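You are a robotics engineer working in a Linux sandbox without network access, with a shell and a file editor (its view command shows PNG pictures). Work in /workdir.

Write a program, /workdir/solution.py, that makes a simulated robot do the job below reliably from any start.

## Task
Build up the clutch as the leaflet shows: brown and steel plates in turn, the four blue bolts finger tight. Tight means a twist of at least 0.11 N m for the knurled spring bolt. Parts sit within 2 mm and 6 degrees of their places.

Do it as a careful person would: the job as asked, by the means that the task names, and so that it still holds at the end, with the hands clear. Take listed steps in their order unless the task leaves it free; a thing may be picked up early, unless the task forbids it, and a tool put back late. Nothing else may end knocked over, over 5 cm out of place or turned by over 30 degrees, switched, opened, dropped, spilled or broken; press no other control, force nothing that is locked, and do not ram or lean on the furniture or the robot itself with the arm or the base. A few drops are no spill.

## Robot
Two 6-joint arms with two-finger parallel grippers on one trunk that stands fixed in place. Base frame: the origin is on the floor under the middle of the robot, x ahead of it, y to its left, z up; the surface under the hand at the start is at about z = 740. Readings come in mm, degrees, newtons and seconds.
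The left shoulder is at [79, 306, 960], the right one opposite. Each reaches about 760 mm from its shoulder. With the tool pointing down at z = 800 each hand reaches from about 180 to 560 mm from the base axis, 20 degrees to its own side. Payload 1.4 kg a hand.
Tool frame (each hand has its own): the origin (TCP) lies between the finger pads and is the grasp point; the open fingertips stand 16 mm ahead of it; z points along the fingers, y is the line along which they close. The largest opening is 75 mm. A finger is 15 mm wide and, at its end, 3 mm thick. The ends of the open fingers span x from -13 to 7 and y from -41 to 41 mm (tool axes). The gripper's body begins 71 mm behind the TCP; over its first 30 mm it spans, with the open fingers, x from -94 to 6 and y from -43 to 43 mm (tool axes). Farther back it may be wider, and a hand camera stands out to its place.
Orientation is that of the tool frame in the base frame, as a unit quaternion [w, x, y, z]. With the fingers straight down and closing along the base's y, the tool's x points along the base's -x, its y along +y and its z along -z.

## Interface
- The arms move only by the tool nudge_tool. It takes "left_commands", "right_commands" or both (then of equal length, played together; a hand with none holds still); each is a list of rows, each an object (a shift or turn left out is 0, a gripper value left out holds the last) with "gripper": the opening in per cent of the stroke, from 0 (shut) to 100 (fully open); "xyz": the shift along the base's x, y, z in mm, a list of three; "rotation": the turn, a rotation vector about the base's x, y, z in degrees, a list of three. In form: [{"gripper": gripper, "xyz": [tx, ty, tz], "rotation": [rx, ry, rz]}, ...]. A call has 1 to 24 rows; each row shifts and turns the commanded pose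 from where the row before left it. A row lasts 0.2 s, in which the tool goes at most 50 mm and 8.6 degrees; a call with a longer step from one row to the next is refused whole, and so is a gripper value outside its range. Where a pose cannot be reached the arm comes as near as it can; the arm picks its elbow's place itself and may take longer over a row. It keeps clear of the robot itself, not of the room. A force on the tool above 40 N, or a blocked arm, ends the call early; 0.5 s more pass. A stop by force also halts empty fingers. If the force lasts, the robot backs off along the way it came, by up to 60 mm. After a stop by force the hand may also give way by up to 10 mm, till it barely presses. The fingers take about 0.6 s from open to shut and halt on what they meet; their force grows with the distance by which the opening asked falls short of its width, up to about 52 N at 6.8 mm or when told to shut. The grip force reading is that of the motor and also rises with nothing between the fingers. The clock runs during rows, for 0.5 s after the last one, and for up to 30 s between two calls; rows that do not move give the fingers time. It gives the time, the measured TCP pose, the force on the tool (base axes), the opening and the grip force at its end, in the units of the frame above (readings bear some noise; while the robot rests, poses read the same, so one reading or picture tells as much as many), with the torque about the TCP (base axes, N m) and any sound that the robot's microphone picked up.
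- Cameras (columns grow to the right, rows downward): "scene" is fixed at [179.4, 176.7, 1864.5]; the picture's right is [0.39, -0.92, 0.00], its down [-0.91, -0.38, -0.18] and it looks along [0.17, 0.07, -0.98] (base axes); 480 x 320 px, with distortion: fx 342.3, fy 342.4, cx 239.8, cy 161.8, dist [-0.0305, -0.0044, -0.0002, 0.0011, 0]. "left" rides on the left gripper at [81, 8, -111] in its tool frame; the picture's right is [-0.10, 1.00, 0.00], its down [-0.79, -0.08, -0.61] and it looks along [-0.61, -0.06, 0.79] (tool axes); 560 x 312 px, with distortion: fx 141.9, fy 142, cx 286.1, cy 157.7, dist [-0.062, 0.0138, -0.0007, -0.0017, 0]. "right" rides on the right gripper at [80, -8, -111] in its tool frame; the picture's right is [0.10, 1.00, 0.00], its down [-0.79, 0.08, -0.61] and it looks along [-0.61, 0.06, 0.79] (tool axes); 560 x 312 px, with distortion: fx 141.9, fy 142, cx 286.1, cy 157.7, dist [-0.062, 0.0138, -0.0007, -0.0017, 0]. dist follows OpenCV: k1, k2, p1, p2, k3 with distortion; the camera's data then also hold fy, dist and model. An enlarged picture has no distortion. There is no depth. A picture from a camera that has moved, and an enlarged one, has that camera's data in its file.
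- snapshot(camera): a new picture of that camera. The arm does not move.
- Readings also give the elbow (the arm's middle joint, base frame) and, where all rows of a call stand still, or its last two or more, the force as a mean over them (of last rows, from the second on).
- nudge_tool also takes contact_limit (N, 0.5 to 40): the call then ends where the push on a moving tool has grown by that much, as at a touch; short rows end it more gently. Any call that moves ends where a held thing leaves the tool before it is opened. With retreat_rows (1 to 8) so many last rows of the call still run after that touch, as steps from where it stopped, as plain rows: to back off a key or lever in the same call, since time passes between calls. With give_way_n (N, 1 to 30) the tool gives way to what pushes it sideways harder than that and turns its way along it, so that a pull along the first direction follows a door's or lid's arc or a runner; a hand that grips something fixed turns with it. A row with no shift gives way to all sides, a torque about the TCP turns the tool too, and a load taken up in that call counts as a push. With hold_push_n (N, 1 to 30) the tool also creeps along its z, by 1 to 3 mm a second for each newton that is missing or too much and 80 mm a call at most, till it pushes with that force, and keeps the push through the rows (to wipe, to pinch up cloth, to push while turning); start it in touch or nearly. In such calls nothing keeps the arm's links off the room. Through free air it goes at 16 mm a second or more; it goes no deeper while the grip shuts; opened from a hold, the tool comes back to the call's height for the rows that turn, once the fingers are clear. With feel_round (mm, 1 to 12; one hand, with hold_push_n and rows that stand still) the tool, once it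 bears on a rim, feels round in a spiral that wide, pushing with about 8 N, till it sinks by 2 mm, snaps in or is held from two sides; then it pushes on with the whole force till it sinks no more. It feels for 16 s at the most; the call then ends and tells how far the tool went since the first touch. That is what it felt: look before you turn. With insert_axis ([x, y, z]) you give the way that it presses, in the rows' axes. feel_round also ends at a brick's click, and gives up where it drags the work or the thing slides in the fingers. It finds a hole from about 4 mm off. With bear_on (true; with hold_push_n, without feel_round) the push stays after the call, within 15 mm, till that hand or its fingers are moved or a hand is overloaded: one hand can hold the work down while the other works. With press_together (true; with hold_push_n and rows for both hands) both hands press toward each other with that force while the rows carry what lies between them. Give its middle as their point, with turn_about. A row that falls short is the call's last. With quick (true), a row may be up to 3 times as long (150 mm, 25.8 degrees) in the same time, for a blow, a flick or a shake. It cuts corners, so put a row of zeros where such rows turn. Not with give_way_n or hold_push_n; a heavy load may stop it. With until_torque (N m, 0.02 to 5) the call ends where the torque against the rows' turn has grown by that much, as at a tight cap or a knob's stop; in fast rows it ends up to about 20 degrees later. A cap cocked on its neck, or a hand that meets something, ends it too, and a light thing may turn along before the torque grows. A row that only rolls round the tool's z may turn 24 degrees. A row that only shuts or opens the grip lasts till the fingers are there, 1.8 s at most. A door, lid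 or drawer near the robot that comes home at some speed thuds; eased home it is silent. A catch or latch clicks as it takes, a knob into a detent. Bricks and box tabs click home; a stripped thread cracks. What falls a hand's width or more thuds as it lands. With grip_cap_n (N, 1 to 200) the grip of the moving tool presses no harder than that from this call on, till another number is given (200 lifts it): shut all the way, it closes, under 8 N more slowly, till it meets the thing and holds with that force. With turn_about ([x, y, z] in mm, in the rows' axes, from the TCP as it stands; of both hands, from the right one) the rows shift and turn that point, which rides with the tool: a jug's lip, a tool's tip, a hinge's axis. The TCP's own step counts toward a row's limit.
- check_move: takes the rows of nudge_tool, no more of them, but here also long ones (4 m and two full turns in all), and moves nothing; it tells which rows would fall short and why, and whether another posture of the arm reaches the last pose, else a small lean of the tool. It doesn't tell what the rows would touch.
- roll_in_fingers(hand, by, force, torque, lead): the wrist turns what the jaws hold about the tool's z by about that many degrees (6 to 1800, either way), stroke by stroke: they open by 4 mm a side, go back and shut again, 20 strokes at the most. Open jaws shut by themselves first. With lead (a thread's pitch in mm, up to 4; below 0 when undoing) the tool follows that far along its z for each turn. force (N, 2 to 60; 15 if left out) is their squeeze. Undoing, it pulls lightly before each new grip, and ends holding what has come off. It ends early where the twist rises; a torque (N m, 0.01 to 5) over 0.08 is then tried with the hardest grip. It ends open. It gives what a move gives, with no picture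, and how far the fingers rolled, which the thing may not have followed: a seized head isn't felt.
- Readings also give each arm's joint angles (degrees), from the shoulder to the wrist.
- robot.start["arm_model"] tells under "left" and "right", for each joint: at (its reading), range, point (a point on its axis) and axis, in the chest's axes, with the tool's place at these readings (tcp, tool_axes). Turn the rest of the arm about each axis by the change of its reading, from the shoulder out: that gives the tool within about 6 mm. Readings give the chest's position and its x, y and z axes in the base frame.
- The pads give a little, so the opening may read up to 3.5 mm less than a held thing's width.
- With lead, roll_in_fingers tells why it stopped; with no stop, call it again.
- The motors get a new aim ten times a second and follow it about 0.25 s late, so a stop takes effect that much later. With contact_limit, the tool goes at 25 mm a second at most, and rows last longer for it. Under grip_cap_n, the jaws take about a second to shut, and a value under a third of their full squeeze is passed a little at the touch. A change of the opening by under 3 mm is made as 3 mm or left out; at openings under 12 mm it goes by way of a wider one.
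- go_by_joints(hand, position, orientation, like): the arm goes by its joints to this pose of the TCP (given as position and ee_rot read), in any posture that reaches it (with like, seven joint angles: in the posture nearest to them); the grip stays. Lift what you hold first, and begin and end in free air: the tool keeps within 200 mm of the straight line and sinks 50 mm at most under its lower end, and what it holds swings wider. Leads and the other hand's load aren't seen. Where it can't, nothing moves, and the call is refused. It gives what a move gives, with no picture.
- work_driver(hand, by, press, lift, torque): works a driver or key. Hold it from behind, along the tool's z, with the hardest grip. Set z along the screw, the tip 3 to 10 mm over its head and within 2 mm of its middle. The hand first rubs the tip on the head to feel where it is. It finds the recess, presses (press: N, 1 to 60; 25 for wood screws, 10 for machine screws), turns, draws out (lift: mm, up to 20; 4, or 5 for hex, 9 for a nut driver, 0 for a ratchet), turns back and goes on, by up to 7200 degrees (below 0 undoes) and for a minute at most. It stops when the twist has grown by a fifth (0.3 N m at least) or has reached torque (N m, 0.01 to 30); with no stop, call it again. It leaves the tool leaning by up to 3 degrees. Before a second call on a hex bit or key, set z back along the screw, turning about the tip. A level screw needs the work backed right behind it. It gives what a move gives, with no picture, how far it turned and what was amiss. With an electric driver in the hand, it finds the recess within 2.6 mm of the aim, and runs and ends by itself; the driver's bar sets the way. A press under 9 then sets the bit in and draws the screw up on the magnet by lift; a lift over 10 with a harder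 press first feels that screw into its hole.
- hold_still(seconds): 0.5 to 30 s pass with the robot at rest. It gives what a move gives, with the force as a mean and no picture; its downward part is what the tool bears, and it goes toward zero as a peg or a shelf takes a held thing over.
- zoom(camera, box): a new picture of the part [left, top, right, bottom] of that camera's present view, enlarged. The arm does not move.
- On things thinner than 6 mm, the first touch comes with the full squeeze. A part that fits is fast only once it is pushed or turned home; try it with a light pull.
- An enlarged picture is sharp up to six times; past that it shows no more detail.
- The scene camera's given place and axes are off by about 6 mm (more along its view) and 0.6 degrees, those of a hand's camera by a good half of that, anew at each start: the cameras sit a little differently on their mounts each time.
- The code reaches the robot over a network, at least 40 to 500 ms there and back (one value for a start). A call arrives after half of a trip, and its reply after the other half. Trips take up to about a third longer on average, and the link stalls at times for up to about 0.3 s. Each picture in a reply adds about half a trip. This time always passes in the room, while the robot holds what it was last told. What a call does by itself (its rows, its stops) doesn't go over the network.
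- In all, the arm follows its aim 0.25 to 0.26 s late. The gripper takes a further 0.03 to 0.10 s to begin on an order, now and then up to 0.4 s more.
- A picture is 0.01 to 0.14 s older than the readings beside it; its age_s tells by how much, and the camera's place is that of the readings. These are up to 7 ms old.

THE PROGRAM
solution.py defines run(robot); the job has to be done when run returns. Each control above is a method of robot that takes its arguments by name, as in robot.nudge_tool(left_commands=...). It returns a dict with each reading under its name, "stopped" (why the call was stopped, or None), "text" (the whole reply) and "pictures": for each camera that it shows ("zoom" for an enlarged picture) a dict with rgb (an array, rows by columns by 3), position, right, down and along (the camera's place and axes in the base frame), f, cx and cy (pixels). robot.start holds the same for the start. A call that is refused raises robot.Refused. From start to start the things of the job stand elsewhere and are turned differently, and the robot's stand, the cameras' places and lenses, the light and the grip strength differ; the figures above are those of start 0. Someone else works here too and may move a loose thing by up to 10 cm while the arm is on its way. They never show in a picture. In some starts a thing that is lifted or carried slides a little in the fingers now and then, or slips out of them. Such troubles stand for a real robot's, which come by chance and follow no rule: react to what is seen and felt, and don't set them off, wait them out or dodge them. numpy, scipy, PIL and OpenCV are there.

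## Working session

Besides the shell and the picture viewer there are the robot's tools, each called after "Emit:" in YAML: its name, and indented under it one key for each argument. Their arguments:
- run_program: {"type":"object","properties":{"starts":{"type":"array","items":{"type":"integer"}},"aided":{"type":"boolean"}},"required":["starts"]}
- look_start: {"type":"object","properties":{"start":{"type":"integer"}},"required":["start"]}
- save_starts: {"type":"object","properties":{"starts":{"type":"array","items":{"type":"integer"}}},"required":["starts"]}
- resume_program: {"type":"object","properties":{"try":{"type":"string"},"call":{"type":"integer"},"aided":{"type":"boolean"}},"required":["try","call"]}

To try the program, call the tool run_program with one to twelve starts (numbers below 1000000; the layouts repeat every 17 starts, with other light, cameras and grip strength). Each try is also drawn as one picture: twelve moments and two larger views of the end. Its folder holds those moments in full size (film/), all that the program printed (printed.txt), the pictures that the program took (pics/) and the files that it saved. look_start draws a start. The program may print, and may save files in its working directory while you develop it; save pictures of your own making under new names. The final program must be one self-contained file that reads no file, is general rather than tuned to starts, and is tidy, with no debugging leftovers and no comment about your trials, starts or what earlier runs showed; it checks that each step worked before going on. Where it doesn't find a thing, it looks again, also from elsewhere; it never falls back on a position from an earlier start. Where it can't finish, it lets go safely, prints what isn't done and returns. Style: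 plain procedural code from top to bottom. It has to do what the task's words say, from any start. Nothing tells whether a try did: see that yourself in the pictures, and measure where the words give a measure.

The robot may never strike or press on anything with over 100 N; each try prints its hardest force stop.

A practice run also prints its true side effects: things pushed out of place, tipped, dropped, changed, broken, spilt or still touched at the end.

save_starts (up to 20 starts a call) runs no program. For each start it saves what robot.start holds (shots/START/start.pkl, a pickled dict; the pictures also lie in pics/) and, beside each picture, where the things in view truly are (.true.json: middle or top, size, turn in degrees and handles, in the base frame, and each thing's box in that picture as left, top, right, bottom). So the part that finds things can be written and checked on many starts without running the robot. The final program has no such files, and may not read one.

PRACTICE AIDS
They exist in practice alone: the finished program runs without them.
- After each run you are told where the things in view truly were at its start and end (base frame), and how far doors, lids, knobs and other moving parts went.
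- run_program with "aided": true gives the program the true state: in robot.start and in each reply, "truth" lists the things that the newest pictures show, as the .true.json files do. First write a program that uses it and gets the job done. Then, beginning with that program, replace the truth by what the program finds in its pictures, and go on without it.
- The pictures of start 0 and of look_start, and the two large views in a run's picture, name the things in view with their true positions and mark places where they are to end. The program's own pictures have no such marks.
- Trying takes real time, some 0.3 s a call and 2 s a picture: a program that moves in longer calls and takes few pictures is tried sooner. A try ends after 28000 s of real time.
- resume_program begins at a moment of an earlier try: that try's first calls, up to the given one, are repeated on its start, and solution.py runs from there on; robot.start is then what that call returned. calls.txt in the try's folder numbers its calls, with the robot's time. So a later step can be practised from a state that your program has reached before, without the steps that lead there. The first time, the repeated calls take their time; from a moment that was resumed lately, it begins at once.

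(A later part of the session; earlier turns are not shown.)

```bash
cd /workdir; cat src/a_geom.py src/b_edges.py src/c_arm.py
```

```text
import numpy as np
import cv2
from scipy.spatial.transform import Rotation


# ---------------------------------------------------------------- geometry

def rot(axis, degrees):
    """Rotation matrix about the x, y or z axis (0, 1, 2)."""
    c, s = np.cos(np.radians(degrees)), np.sin(np.radians(degrees))
    i, j = (axis + 1) % 3, (axis + 2) % 3
    R = np.eye(3)
    R[i, i], R[i, j], R[j, i], R[j, j] = c, -s, s, c
    return R


def frame(position=(0, 0, 0), R=None):
    T = np.eye(4)
    T[:3, 3] = position
    if R is not None:
        T[:3, :3] = R
    return T


def inv(T):
    return frame(-T[:3, :3].T @ T[:3, 3], T[:3, :3].T)


def apply(T, points):
    return np.asarray(points, float) @ T[:3, :3].T + T[:3, 3]


def exp6(v):
    """Frame of a shift (mm) and a rotation vector (degrees)."""
    return frame(v[:3], cv2.Rodrigues(np.radians(np.asarray(v[3:], float)))[0])


def log6(T):
    return np.r_[T[:3, 3], Rotation.from_matrix(T[:3, :3]).as_rotvec(degrees=True)]


def flat(x, y, z, yaw=0.0):
    return frame((x, y, z), rot(2, yaw))


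def yaw_of(T):
    return np.degrees(np.arctan2(T[1, 0] - T[0, 1], T[0, 0] + T[1, 1]))


def tilt_of(T):
    return np.degrees(np.arccos(np.clip(T[2, 2], -1, 1)))


def wrap(angle, period=360.0):
    return (angle + period / 2) % period - period / 2


def polar(radius, degrees, z=0.0):
    return np.array([radius * np.cos(np.radians(degrees)), radius * np.sin(np.radians(degrees)), z])


# ---------------------------------------------------------------- fitting shapes to pictures
# An edge sample is a row: point (3), tangent (3), colour weights (3).  The weighted colour is
# higher on the tangent's left as seen from outside; weights of zero accept any contrast.

LIGHT = np.array([1.0, 1.0, 1.0]) / 3
RED = np.array([1.0, -0.6, -0.4])
BLUE = np.array([-0.7, -0.3, 1.0])
NOT_GREEN = np.array([0.6, -1.0, 0.4])
BROWN = np.array([1.0, -1.4, 0.3])
GREEN = -NOT_GREEN
WARM = np.array([1.0, -0.2, -0.1])
PALE = np.array([0.0, 0.0, 1.0])
ANY = np.zeros(3)


def arc(radius, z, colour, centre=(0, 0), start=0.0, end=360.0, step=1.5):
    """Samples of a level arc; the colour is higher inside it."""
    count = max(2, int(np.radians(end - start) * radius / step))
    a = np.radians(start + (np.arange(count) + 0.5) / count * (end - start))
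    c, s, zero = np.cos(a), np.sin(a), np.zeros(count)
    return np.c_[centre[0] + radius * c, centre[1] + radius * s, zero + z, -s, c, zero, np.tile(colour, (count, 1))]


def line(a, b, colour, step=1.5):
    a, b = np.asarray(a, float), np.asarray(b, float)
    length = np.linalg.norm(b - a)
    count = max(1, int(round(length / step)))
    along = (np.arange(count)[:, None] + 0.5) / count
    return np.c_[a + along * (b - a), np.tile((b - a) / length, (count, 1)), np.tile(colour, (count, 1))]


def repeated(edges, count, first=0.0):
    """The samples, repeated evenly round the z axis."""
    turns = [rot(2, first + 360.0 * i / count).T for i in range(count)]
    return np.vstack([np.c_[edges[:, :3] @ R, edges[:, 3:6] @ R, edges[:, 6:]] for R in turns])


def bearing_of(eye, centre=(0, 0)):
    return np.degrees(np.arctan2(eye[1] - centre[1], eye[0] - centre[0]))


def flanks(radius, low, high, colour, eye, centre=(0, 0), step=1.0):
    """The two outline edges of an upright cylinder seen from the eye; the colour is higher inside."""
    middle = np.array([centre[0], centre[1], 0.0])
    half = np.degrees(np.arccos(min(1.0, radius / max(1e-6, np.hypot(*(eye[:2] - middle[:2]))))))
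    a = bearing_of(eye, centre)
    return np.vstack([line(middle + polar(radius, a + half, low), middle + polar(radius, a + half, high), colour, step),
                      line(middle + polar(radius, a - half, high), middle + polar(radius, a - half, low), colour, step)])


def near_arc(radius, z, colour, eye, centre=(0, 0), half=70.0, step=1.0):
    a = bearing_of(eye, centre)
    return arc(radius, z, colour, centre, a - half, a + half, step)


def far_arc(radius, z, colour, eye, centre=(0, 0), half=90.0, step=1.0):
    a = bearing_of(eye, centre) + 180
    return arc(radius, z, colour, centre, a - half, a + half, step)


def behind_tube(points, eye, outer, low, high, inner=0.0, centre=(0, 0)):
    """Which points are hidden from the eye by an upright tube or cylinder."""
    ray = eye - points
    start = points[:, :2] - centre
    rise = np.where(np.abs(ray[:, 2]) < 1e-6, 1e-6, ray[:, 2])
    t0, t1 = (low - points[:, 2]) / rise, (high - points[:, 2]) / rise
    first = np.maximum(np.minimum(t0, t1), 1.2 / np.linalg.norm(ray, axis=1))
    last = np.minimum(np.maximum(t0, t1), 1.0)
    nearest = np.clip(-(start * ray[:, :2]).sum(1) / np.maximum((ray[:, :2] ** 2).sum(1), 1e-9), first, last)
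    least, at_first, at_last = [np.linalg.norm(start + t[:, None] * ray[:, :2], axis=1) for t in (nearest, first, last)]
    return (first < last) & (least < outer) & (np.maximum(at_first, at_last) > inner)


def make_view(picture):
    image = cv2.GaussianBlur(np.asarray(picture["rgb"], np.float32), (0, 0), 0.7)
    return {"image": image, "f": float(picture["f"]), "centre": np.array([picture["cx"], picture["cy"]], float)}


def project(view, points):
    return points[..., :2] / np.maximum(points[..., 2:], 1.0) * view["f"] + view["centre"]


def sample(image, pixels):
    shape = pixels.shape[:-1]
    grid = pixels.reshape(shape[0], -1, 2).astype(np.float32)
    return cv2.remap(image, grid, None, cv2.INTER_LINEAR, borderMode=cv2.BORDER_REPLICATE).reshape(*shape, -1)


def in_picture(view, pixels, margin=3):
    height, width = view["image"].shape[:2]
    return (pixels > margin).all(-1) & (pixels[..., 0] < width - 1 - margin) & (pixels[..., 1] < height - 1 - margin)


def edges_in_view(view, T, edges):
    """Pixels and normals of the samples that fall into the picture, with their indices."""
    points = apply(T, edges[:, :3])
    pixels = project(view, points)
    tangent = project(view, points + 0.1 * edges[:, 3:6] @ T[:3, :3].T) - pixels
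    length = np.linalg.norm(tangent, axis=1)
    keep = np.flatnonzero(in_picture(view, pixels) & (points[:, 2] > 20) & (length * points[:, 2] > 0.02 * view["f"]))
    tangent = tangent[keep] / length[keep, None]
    return keep, pixels[keep], np.c_[tangent[:, 1], -tangent[:, 0]]


def match_edges(view, pixels, normals, colours, reach):
    """For each sample, the offset along its normal to the best edge within reach, and that edge's strength."""
    steps = np.arange(-np.ceil(reach) - 2, np.ceil(reach) + 3)
    along = np.c_[-normals[:, 1], normals[:, 0]]
    where = pixels[:, None] + steps[None, :, None] * normals[:, None]
    profile = sum(sample(view["image"], where + k * along[:, None]) for k in (-1.2, 0.0, 1.2)) / 3
    slope = (profile[:, 2:] - profile[:, :-2]) / 2
    signed = np.abs(colours).sum(1) > 0
    response = np.where(signed[:, None], (slope * colours[:, None]).sum(2), np.linalg.norm(slope, axis=2) / 1.7)
    before, at, after = response[:, :-2], response[:, 1:-1], response[:, 2:]
    strength = at / (profile[:, 2:-2].mean(2) + 25)
    peak = (at >= before) & (at > after) & (strength > 0.008)
    rating = np.where(peak, np.sqrt(np.maximum(strength, 0)) * np.exp(-0.5 * (steps[2:-2] / (0.75 * reach)) ** 2), 0)
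    rows, best = np.arange(len(pixels)), rating.argmax(1)
    b, m, a = before[rows, best], at[rows, best], after[rows, best]
    offset = steps[2:-2][best] + np.clip(0.5 * (b - a) / np.minimum(b - 2 * m + a, -1e-6), -0.5, 0.5)
    return offset, np.where(rating[rows, best] > 0, strength[rows, best], 0.0)


def edge_equations(views, T, edges, reach):
    """Rows of pixel offsets against a small move of the shape in its own frame, for all pictures."""
    rows, offsets, strengths = [np.zeros((0, 6))], [np.zeros(0)], [np.zeros(0)]
    for view in views:
        keep, pixels, normals = edges_in_view(view, T, edges)
        if len(keep) == 0:
            continue
        offset, strength = match_edges(view, pixels, normals, edges[keep, 6:], reach)
        points = apply(T, edges[keep, :3])
        pull = np.c_[normals, -(normals * points[:, :2]).sum(1) / points[:, 2]] * view["f"] / points[:, 2:]
        pull = pull @ T[:3, :3]
        rows.append(np.c_[pull, np.radians(np.cross(edges[keep, :3], pull))])
        offsets.append(offset)
        strengths.append(strength)
    return np.vstack(rows), np.concatenate(offsets), np.concatenate(strengths)


def fit_shape(views, shape, T, spread, reaches=(6, 4, 3, 2, 2), expected=None, hidden=None):
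    """Refines the pose T (shape in camera) on the pictures' edges.

    shape(eye) gives the edge samples; hidden(points in camera) tells which are covered by something else.
    The pose is drawn toward `expected`, with `spread` as its standard deviations (or its information matrix).
    Returns the pose, the share of samples that met an edge, their number, and the information matrix."""
    expected = T if expected is None else expected
    prior = np.diag(1.0 / np.asarray(spread, float) ** 2) if np.ndim(spread) == 1 else spread
    share, count, information = 0.0, 0, np.zeros((6, 6))
    for reach in reaches:
        edges = shape(inv(T)[:3, 3])
        if hidden is not None:
            edges = edges[~hidden(apply(T, edges[:, :3]))]
        rows, offset, strength = edge_equations(views, T, edges, reach)
        if len(rows) < 12:
            return T, 0.0, 0, np.zeros((6, 6))
        trust = np.minimum(strength / 0.03, 1.0)
        drift = log6(inv(expected) @ T)
        move = np.zeros(6)
        for width in (1.2 * reach, 0.8 * reach, max(1.2, 0.5 * reach)):
            weight = trust * np.maximum(0, 1 - ((offset - rows @ move) / width) ** 2) ** 2
            weight /= max(1.0, 0.5 * reach) ** 2
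            information = rows.T @ (rows * weight[:, None])
            move = np.linalg.solve(information + prior, rows.T @ (weight * offset) - prior @ drift)
        T = T @ exp6(move)
        met = (strength > 0) & (np.abs(offset - rows @ move) < 1.0)
        share, count = float(met.mean()), int(met.sum())
    return T, share, count, information


def edge_maps(view, colour, blur):
    """Softened and evened gradients of one colour weighting, kept with the view."""
    key = (tuple(colour), blur)
    if key not in view:
        weights = colour if colour.any() else LIGHT
        plain = cv2.GaussianBlur(view["image"] @ weights.astype(np.float32), (0, 0), blur)
        level = cv2.GaussianBlur(view["image"].mean(2), (0, 0), 2 * blur) + 25
        gx, gy = [cv2.Sobel(plain, cv2.CV_32F, *d, scale=blur / 8) / level for d in ((1, 0), (0, 1))]
        size = np.hypot(gx, gy) + 0.03
        view[key] = (gx / size, gy / size)
    return view[key]


def shifted_poses(view, shape, T, radius, count=3, blur=1.5, hidden=None):
    """Slides the shape's outline over the picture by up to `radius` pixels; gives the best (rating, pose) pairs."""
    edges = shape(inv(T)[:3, 3])
    if hidden is not None:
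        edges = edges[~hidden(apply(T, edges[:, :3]))]
    keep, pixels, normals = edges_in_view(view, T, edges)
    if len(keep) < 12:
        return []
    pick = np.linspace(0, len(keep) - 1, min(len(keep), 220)).astype(int)
    step = max(1, int(round(blur)))
    radius = int(radius) // step * step
    rating = np.zeros((2 * radius // step + 1,) * 2, np.float32)
    padded = {}
    for (u, v), (nx, ny), colour in zip(np.round(pixels[pick]).astype(int), normals[pick], edges[keep[pick], 6:]):
        if tuple(colour) not in padded:
            padded[tuple(colour)] = [np.pad(g, radius) for g in edge_maps(view, colour, blur)]
        gx, gy = [g[v:v + 2 * radius + 1:step, u:u + 2 * radius + 1:step] for g in padded[tuple(colour)]]
        response = gx * nx + gy * ny
        rating += response * np.abs(response) if colour.any() else 0.6 * response ** 2
    peaks = np.argwhere(rating >= cv2.dilate(rating, np.ones((5, 5), np.uint8)))
    peaks = peaks[np.argsort(-rating[tuple(peaks.T)])[:count]]
    middle = apply(T, edges[keep, :3].mean(0))
    poses = []
    for row, column in peaks:
        pixel = project(view, middle) + np.array([column, row]) * step - radius
        ray = np.r_[(pixel - view["centre"]) / view["f"], 1.0]
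        poses.append((float(rating[row, column]) / len(pick),
                      frame(ray / np.linalg.norm(ray) * np.linalg.norm(middle) - middle) @ T))
    return poses


# ---------------------------------------------------------------- the arm's kinematics

SIDE = {"left": 1.0, "right": -1.0}
TCP = np.array([44.1, 0.0, 166.5])
FOREARM = np.hypot(245.0, 60.0)


def shoulder(hand):
    return np.array([60.0, 300.0 * SIDE[hand], 960.4])


def forward(hand, q):
    s = SIDE[hand]
    R = rot(2, -s * q[0])
    p = shoulder(hand) + R @ [20.0, 0, 0]
    for angle, link in zip(q[1:4], ([0, 0, 264.0], [-60.0, 0, 245.0], [0, 0, 74.2])):
        R = R @ rot(1, angle)
        p = p + R @ link
    R = R @ rot(0, -s * (q[4] - 90)) @ rot(2, -s * q[5])
    return frame(p + R @ TCP, R)


def inverse(hand, T):
    """Joint angles for a tool pose, or None beyond the arm's length."""
    s = SIDE[hand]
    wrist = T[:3, 3] - T[:3, :3] @ TCP - shoulder(hand)
    heading = np.degrees(np.arctan2(wrist[1], wrist[0]))
    R = rot(2, -heading) @ T[:3, :3]
    pitch = np.degrees(np.arctan2(R[0, 2], R[2, 2])) % 360
    swing = np.degrees(np.arcsin(np.clip(-R[1, 2], -1, 1)))
    roll = np.degrees(np.arctan2(R[1, 0], R[1, 1]))
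    x, _, z = rot(2, -heading) @ wrist - rot(1, pitch) @ [0, 0, 74.2] - [20.0, 0, 0]
    cosine = (x * x + z * z - 264.0 ** 2 - FOREARM ** 2) / (2 * 264.0 * FOREARM)
    if abs(cosine) > 1:
        return None
    bend = np.arccos(cosine)
    upper = np.degrees(np.arctan2(x, z) - np.arctan2(FOREARM * np.sin(bend), 264.0 + FOREARM * np.cos(bend)))
    elbow = np.degrees(bend + np.arctan2(60.0, 245.0))
    return np.array([-s * heading, upper, elbow, pitch - upper - elbow, 90 - s * swing, -s * roll])
```

```bash
cd /workdir; cat src/d_shapes.py src/e_motion.py src/f_look.py
```

```text
# ---------------------------------------------------------------- the parts' shapes (mm)
# A part's frame has z along its axis and its origin at its lowest point; a bolt's is under its head.

TABLE = 740.0
POSTS = [polar(27.0, a)[:2] for a in (45, 135, 225, 315)]
POST_TOP, HUB_TOP, RIM_TOP, NUT_TOP = 66.0, 50.1, 54.0, 36.0

BASKET_RIM = repeated(np.vstack([arc(63.2, RIM_TOP, -LIGHT, start=10.5, end=34.5),
                                 arc(65.53, RIM_TOP, LIGHT, start=10.5, end=34.5)]), 8)
BASKET_HUB = np.vstack([arc(40.0, HUB_TOP, -LIGHT), repeated(arc(43.65, HUB_TOP, LIGHT, start=11, end=19), 12)])
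BASKET_NUT = np.vstack([arc(4.45, NUT_TOP, -LIGHT, step=0.8),
                        repeated(line([10.83, -4.5, NUT_TOP], [10.83, 4.5, NUT_TOP], ANY), 6, 30)])
BROWN_PLATE = np.vstack([
    repeated(np.vstack([arc(59.3, 3, BROWN, start=2, end=13, step=4), arc(47.56, 3, -BROWN, start=2, end=13, step=4),
                        line([48, 0.86, 3], [57, 0.86, 3], BROWN, 4.5), line([57, -0.86, 3], [48, -0.86, 3], BROWN, 4.5)]), 24),
    repeated(np.vstack([line([65, -5, 3], [65, 5, 3], PALE), line([60, -6, 3], [64.3, -6, 3], PALE, 0.8),
                        line([64.3, 6, 3], [60, 6, 3], PALE, 0.8)]), 8)])
STEEL_PLATE = np.vstack([
    arc(59, 2, LIGHT, step=2),
    repeated(np.vstack([arc(45.87, 2, -LIGHT, start=6, end=24), line([43.27, 2.4, 2], [43.27, -2.4, 2], LIGHT),
                        line([43.4, -3.13, 2], [45.2, -3.13, 2], LIGHT, 0.6), line([45.2, 3.13, 2], [43.4, 3.13, 2], LIGHT, 0.6)]), 12)])


def moved(edges, T):
    return np.c_[apply(T, edges[:, :3]), edges[:, 3:6] @ T[:3, :3].T, edges[:, 6:]]


def placed(shape, T, eye):
    """Edge samples of a shape that stands at T."""
    return moved(shape(apply(inv(T), eye)), T)


def post_top(eye, centre, low=54.0):
    return np.vstack([far_arc(3.02, 65.52, -LIGHT, eye, centre, step=0.8), near_arc(3.17, POST_TOP, -LIGHT, eye, centre, 40, 0.8),
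                      far_arc(4.8, POST_TOP, LIGHT, eye, centre, 40, 0.8), near_arc(5.03, 65.6, LIGHT, eye, centre, 90),
                      flanks(5.03, low, 65.0, ANY, eye, centre)])


def basket_shape(eye):
    edges = np.vstack([BASKET_RIM, BASKET_HUB, BASKET_NUT])
    covered = behind_tube(edges[:, :3], eye, 43.5, 20, HUB_TOP, 39.5) & (edges[:, 2] < 49)
    for centre in POSTS:
        covered |= behind_tube(edges[:, :3], eye, 5.5, 20, POST_TOP, centre=centre)
    return np.vstack([edges[~covered]] + [post_top(eye, centre) for centre in POSTS])


def brown_shape(eye):
    return BROWN_PLATE


def steel_shape(eye):
    return STEEL_PLATE


def red_shape(eye):
    edges = np.vstack([far_arc(58, 20, RED, eye, half=95, step=2), near_arc(58, 20, LIGHT, eye, half=70, step=2),
                       repeated(arc(9.38, 20, -LIGHT, (27, 0)), 4, 45)])
    edges = edges[~behind_tube(edges[:, :3], eye, 13, 20, 35)]
    return np.vstack([edges, arc(6.66, 33.8, -LIGHT, step=1), near_arc(11.9, 33.8, LIGHT, eye),
                      far_arc(11.9, 33.8, ANY, eye), flanks(11.9, 21, 33, ANY, eye)])


def rod_shape(eye):
    return np.vstack([arc(3.12, 36, LIGHT, step=0.5), flanks(4.0, 1.5, 34, ANY, eye, step=0.7), near_arc(4.0, 0.9, ANY, eye, step=0.4)])


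def standing_rod_shape(eye):
    return np.vstack([arc(3.12, 36, LIGHT, step=0.5), flanks(4.0, 16, 34, NOT_GREEN, eye, step=0.7), near_arc(7.71, 13.6, LIGHT, eye),
                      flanks(7.84, 1, 11, -LIGHT, eye), near_arc(7.84, 0.25, -LIGHT, eye, half=80)])


def pusher_shape(eye, against=ANY):
    flange = np.vstack([far_arc(12.9, 8.8, against, eye), near_arc(12.87, 6.92, against, eye, half=85), near_arc(12.55, 8.7, LIGHT, eye, half=60)])
    return np.vstack([flange[~behind_tube(flange[:, :3], eye, 6.8, 9, 21.5)], near_arc(4.31, 21, LIGHT, eye, half=110, step=0.7),
                      near_arc(5.73, 19.45, LIGHT, eye, step=0.7), flanks(5.73, 10, 18.5, -LIGHT, eye, step=0.7),
                      near_arc(5.73, 9.07, -LIGHT, eye, half=80, step=0.7)])


def standing_pusher_shape(eye):
    return pusher_shape(eye, NOT_GREEN)


def bearing_shape(eye):
    return np.vstack([far_arc(12.95, 2.1, WARM, eye), near_arc(12.95, 1.2, WARM, eye, half=80), near_arc(6.3, 2.1, -WARM, eye, half=85)])


def washer_shape(eye):
    return np.vstack([far_arc(12.87, 1.4, WARM, eye), near_arc(12.87, 1.15, WARM, eye, half=85), near_arc(6.32, 1.4, -WARM, eye, half=85)])


def spring_shape(eye):
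    turns = np.arange(0.5, 252) / 36
    angle = 2 * np.pi * turns
    wire = np.c_[7.45 * np.cos(angle), 7.45 * np.sin(angle), np.interp(turns, [0, 1, 6, 7], [1, 3.5, 26.5, 29])]
    tangent = np.c_[-np.sin(angle), np.cos(angle), np.full(len(angle), 0.09)]
    distance = np.linalg.norm(wire - eye, axis=1)
    sight = (wire - eye) / distance[:, None]
    outward = np.cross(sight, tangent)
    size = np.linalg.norm(outward, axis=1)
    outward /= size[:, None]
    other_coil = np.abs(angle[:, None] - angle) > 1.2
    edges = []
    for side in (1, -1):
        beside = wire + side * 1.2 * outward - eye
        beside /= np.linalg.norm(beside, axis=1)[:, None]
        gap = np.sqrt(np.maximum(0, 1 - (beside @ sight.T) ** 2)) * distance
        clear = ~((gap < 1.0) & other_coil).any(1) & (size > 0.5)
        edges.append(np.c_[wire + side * 0.68 * outward, side * tangent, np.tile(LIGHT, (len(wire), 1))][clear])
    return np.vstack(edges)


def bolt_shape(eye):
    return np.vstack([near_arc(8.89, 10.8, LIGHT, eye, half=80), far_arc(9.19, 10.8, BLUE, eye, half=60),
                      near_arc(9.83, -0.1, BLUE, eye, half=80), flanks(9.83, 1.5, 9.5, BLUE, eye, step=0.7)])


def tray_outline(half_length, half_width, low, high, colour, eye):
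    """A tray with rounded corners: its foot on the sides that face the eye, its rim on the others."""
    sides = []
    for k, (a, b) in enumerate([(half_length, half_width), (half_width, half_length)] * 2):
        side = np.vstack([line([a, 12.8 - b, 0], [a, b - 12.8, 0], colour, 2.0), arc(12.8, 0, colour, (a - 12.8, b - 12.8), 0, 90, 2.0)])
        sides.append(moved(side, flat(0, 0, 0, 90 * k)))
    edges = np.vstack(sides)
    edges[:, 2] = np.where(((eye - edges[:, :3])[:, :2] * np.c_[edges[:, 4], -edges[:, 3]]).sum(1) > 0, low, high)
    return edges


def green_tray_shape(eye):
    return tray_outline(69.8, 109.6, 2.07, 11.13, GREEN, eye)


FINGER_END = 16.0
FINGER_DEPTHS = [-71.0, -28.0, -12.0, 0.0, 16.0]
FINGER_THICKNESS = [26.0, 13.8, 7.3, 5.4, 2.4]
FINGER_BACK = [-70.0, -38.0, -26.0, -16.0, -5.5]
FINGER_FRONT = 6.5


def finger_shape(opening):
    """Outline of the open fingers as their own camera sees it, in the tool frame."""
    y = opening / 2
    one = np.vstack([line((6.3, y + 0.8, 16), (6.3, y + 1.6, 16), LIGHT, 0.12), line((6.92, y + 2.56, 14.5), (6.46, y + 5.4, 0), LIGHT, 0.9),
                     line((6.85, y + 7.34, -12), (7.06, y + 13.84, -28), LIGHT, 1.0), line((-27.3, y, -14), (-18.5, y, 0), LIGHT, 1.4)])
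    return np.vstack([one, one * [1, -1, 1, -1, 1, -1, 1, 1, 1]])


def in_fingers(points, opening, margin=0.0):
    """Which points of the tool frame lie inside a finger."""
    x, beyond, z = points[..., 0], np.abs(points[..., 1]) - opening / 2, points[..., 2]
    return ((z < FINGER_END + margin) & (beyond > -margin) & (beyond < np.interp(z, FINGER_DEPTHS, FINGER_THICKNESS) + margin)
            & (x < FINGER_FRONT + margin) & (x > np.interp(z, FINGER_DEPTHS, FINGER_BACK) - margin))


# ---------------------------------------------------------------- moving the arms
# Poses are in the frame of the readings.  That frame is off by millimetres and degrees, so each goal
# comes from a fresh picture and each move is made relative to where the hand reads now.

JOINT_PLAY = np.array([0.2, 0.4, 0.15, 0.5, 0.0, 0.0])
JOINT_LOW = np.array([-140.0, -80.0, 36.0, -82.0, 10.0, -110.0])
JOINT_HIGH = np.array([165.0, 110.0, 168.0, 82.0, 170.0, 110.0])
STROKE = 75.0


def camera_pose(picture):
    axes = np.array([picture["right"], picture["down"], picture["along"]], float).T
    return frame(picture["position"], Rotation.from_matrix(axes).as_matrix())


def take_reading(bot, reply):
    bot["reply"] = reply
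    for hand in SIDE:
        w, x, y, z = reply[hand + "_ee_rot"]
        bot["pose"][hand] = frame(reply[hand + "_position"], Rotation.from_quat([x, y, z, w]).as_matrix())
        bot["opening"][hand] = reply[hand + "_opening"]


def connect(robot):
    bot = {"robot": robot, "pose": {}, "opening": {}, "play": {hand: np.zeros(6) for hand in SIDE}, "held": dict.fromkeys(SIDE)}
    take_reading(bot, robot.start)
    bot["given mount"] = {hand: inv(bot["pose"][hand]) @ camera_pose(robot.start["pictures"][hand]) for hand in SIDE}
    bot["mount"] = dict(bot["given mount"])
    bot["lens"] = robot.start["pictures"]
    return bot


def tool_rotation(yaw, lean):
    """Fingers down and leaning toward `yaw`, closing level across it."""
    return rot(2, yaw) @ rot(1, -lean) @ np.diag([-1.0, 1.0, -1.0])


def heading_of(T):
    return np.degrees(np.arctan2(-T[0, 1], T[1, 1]))


def raised(T, height, up=(0, 0, 1)):
    return frame(height * np.asarray(up, float)) @ T


def joint_margin(hand, T):
    q = inverse(hand, T)
    return -90.0 if q is None else float(np.minimum(q - JOINT_LOW, JOINT_HIGH - q).min())


def difference(start, end):
    """Shift and rotation vector, in base axes, from one pose to another."""
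    return end[:3, 3] - start[:3, 3], Rotation.from_matrix(end[:3, :3] @ start[:3, :3].T).as_rotvec(degrees=True)


def between(start, end, step=36.0):
    """Evenly spaced poses after the start, up to the end."""
    shift, turn = difference(start, end)
    count = int(max(1, np.ceil(np.linalg.norm(shift) / step), np.ceil(np.linalg.norm(turn) / 6.0)))
    return [frame(start[:3, 3] + shift * k / count, exp6(np.r_[0, 0, 0, turn * k / count])[:3, :3] @ start[:3, :3])
            for k in range(1, count + 1)]


def rows_along(bot, hand, poses):
    """Rows through the poses, with a lead for each joint's friction and backlash."""
    before = inverse(hand, bot["pose"][hand])
    play = bot["play"][hand]
    sent = bot["pose"][hand] if before is None else forward(hand, before + JOINT_PLAY * play)
    rows = []
    for pose in poses:
        q = inverse(hand, pose)
        if q is not None and before is not None:
            play = np.clip(play + (q - before) / 0.08, -1, 1)
        command = pose if q is None else forward(hand, q + JOINT_PLAY * play)
        for part in between(sent, command, 48.0):
            shift, turn = difference(sent, part)
            rows.append({"xyz": [round(float(v), 3) for v in shift], "rotation": [round(float(v), 4) for v in turn]})
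            sent = part
        before = q
    bot["play"][hand] = play
    return rows


def send(bot, hand, rows, **options):
    """Plays rows; tells whether they all ran."""
    for first in range(0, len(rows), 24):
        take_reading(bot, bot["robot"].nudge_tool(**{hand + "_commands": rows[first:first + 24]}, **options))
        if bot["reply"]["stopped"]:
            return False
    return True


def grip_row(opening):
    return {"gripper": float(np.clip(100 * opening / STROKE, 0, 100))}


def move(bot, hand, legs, opening=None, rest=1, **options):
    """Goes through legs of (pose, mm per row)."""
    poses = [bot["pose"][hand]]
    for pose, step in legs:
        poses += between(poses[-1], pose, step)
    rows = rows_along(bot, hand, poses[1:]) + [{"xyz": [0, 0, 0]}] * rest
    if opening is not None:
        rows[0] = {**rows[0], **grip_row(opening)}
    return send(bot, hand, rows, **options)


def set_grip(bot, hand, opening, **options):
    return send(bot, hand, [grip_row(opening)], **options)


def way_down(hand, goal, height, up=(0, 0, 1)):
    """Legs that always come to the goal alike, from one side and then from above, so that the joints' play repeats."""
    top = raised(goal, height, up)
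    aside = frame(polar(5.0, bearing_of(goal[:3, 3], shoulder(hand)) + 90)) @ top
    return [(aside, 36), (top, 5), (goal, 3.5)]


# ---------------------------------------------------------------- looking with the hand cameras

def look(bot, hand, points, margin=4.0):
    """An enlarged picture of the hand's camera that takes in these points."""
    lens = bot["lens"][hand]
    seen = apply(inv(bot["pose"][hand] @ bot["mount"][hand]), points)
    seen = np.c_[np.clip(seen[:, :2] / np.maximum(seen[:, 2:], 20), -2, 2), np.ones(len(seen))]
    matrix = np.array([[lens["f"], 0, lens["cx"]], [0, lens["fy"], lens["cy"]], [0, 0, 1]], float)
    pixels = cv2.projectPoints(seen, np.zeros(3), np.zeros(3), matrix, np.array(lens["dist"], float))[0].reshape(-1, 2)
    size = np.array(lens["rgb"].shape[1::-1], float)
    low, high = pixels.min(0) - margin, pixels.max(0) + margin
    half = size / 2 * np.clip(((high - low) / size).max(), 1 / 6, 0.8)
    middle = np.clip((low + high) / 2, half, size - half)
    box = [int(round(v)) for v in np.r_[middle - half, middle + half]]
    picture = bot["robot"].zoom(camera=hand, box=box)["pictures"]["zoom"]
    bot["pose"][hand] = camera_pose(picture) @ inv(bot["given mount"][hand])
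    return {**make_view(picture), "hand": hand, "camera": bot["pose"][hand] @ bot["mount"][hand]}


def outline(T, radius, low, high):
    """Points round an upright cylinder at T."""
    return apply(T, [polar(radius, a, z) for a in range(0, 360, 30) for z in (low, high)])


def covering(bot, hand, with_held=True):
    """A test that tells which points (camera frame) are behind the fingers or behind what they hold."""
    mount, opening, held = bot["mount"][hand], bot["opening"][hand], bot["held"][hand]
    if held:
        opening = max(opening, held["part"]["width"])

    def hidden(points):
        points = apply(mount, points)
        toward = mount[:3, 3] - points
        length = np.linalg.norm(toward, axis=1)[:, None, None]
        reach = np.linspace(0, 1, 40)[None, :, None] * np.minimum(length - 2, 110) + np.maximum(2, length - 175)
        covered = in_fingers(points[:, None] + reach * toward[:, None] / length, opening, 0.7 if with_held or not held else 0.0).any(1)
        if held and with_held:
            to_part = inv(held["pose"])
            for inner, outer, low, high in held["part"]["solids"]:
                covered |= behind_tube(apply(to_part, points), apply(to_part, mount[:3, 3]), outer + 0.7, low - 0.5, high + 0.5, inner - 0.7)
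        return covered
    return hidden


def calibrate_mount(bot, hand):
    """Finds where the camera truly sits on the hand, from the open fingers in its picture."""
    given = bot["given mount"][hand]
    edges = finger_shape(bot["opening"][hand])
    view = look(bot, hand, apply(bot["pose"][hand], edges[:, :3]), 5)
    fits = []
    for depth in (0.97, 1.0, 1.03):
        start = inv(frame(given[:3, 3] * depth, given[:3, :3]))
        for _, T in shifted_poses(view, lambda eye: edges, start, 50, 1, 2.0):
            fits.append(fit_shape([view], lambda eye: edges, T, (5, 5, 5, 0.15, 0.15, 0.15), (10, 8, 6, 4, 3, 2, 2), inv(given)))
    T, share = max(fits, key=lambda fit: fit[1])[:2] if fits else (inv(given), 0.0)
    return inv(T), share


def refit(bot, view, shape, guess, spread, reaches=(8, 5, 3, 2, 2), with_held=True):
    """The shape's pose near the guess, and the share of its outline that was seen there."""
    T, share, count, _ = fit_shape([view], shape, inv(view["camera"]) @ guess, spread, reaches,
                                   hidden=covering(bot, view["hand"], with_held))
    return view["camera"] @ T, share if count >= 25 else 0.0


def search(bot, view, shape, guess, spread, radius, yaws=(0,), with_held=True):
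    """Like refit, for a shape that may be up to `radius` mm off the guess and turned by any of the yaws."""
    hidden = covering(bot, view["hand"], with_held)
    start = inv(view["camera"]) @ guess
    pixels = min(150, radius * view["f"] / max(start[2, 3], 50))
    found = []
    for yaw in yaws:
        for depth in (0.94, 1.0, 1.06) if radius > 8 else (1.0,):
            T = start @ flat(0, 0, 0, yaw)
            T[:3, 3] *= depth
            found += shifted_poses(view, shape, T, pixels, 2, 2.0, hidden)
    found.sort(key=lambda pair: -pair[0])
    fits = [refit(bot, view, shape, view["camera"] @ T, spread, (12, 9, 6, 5, 4, 3, 2, 2), with_held) for _, T in found[:4]]
    return max(fits, key=lambda fit: fit[1]) if fits else (guess, 0.0)
```

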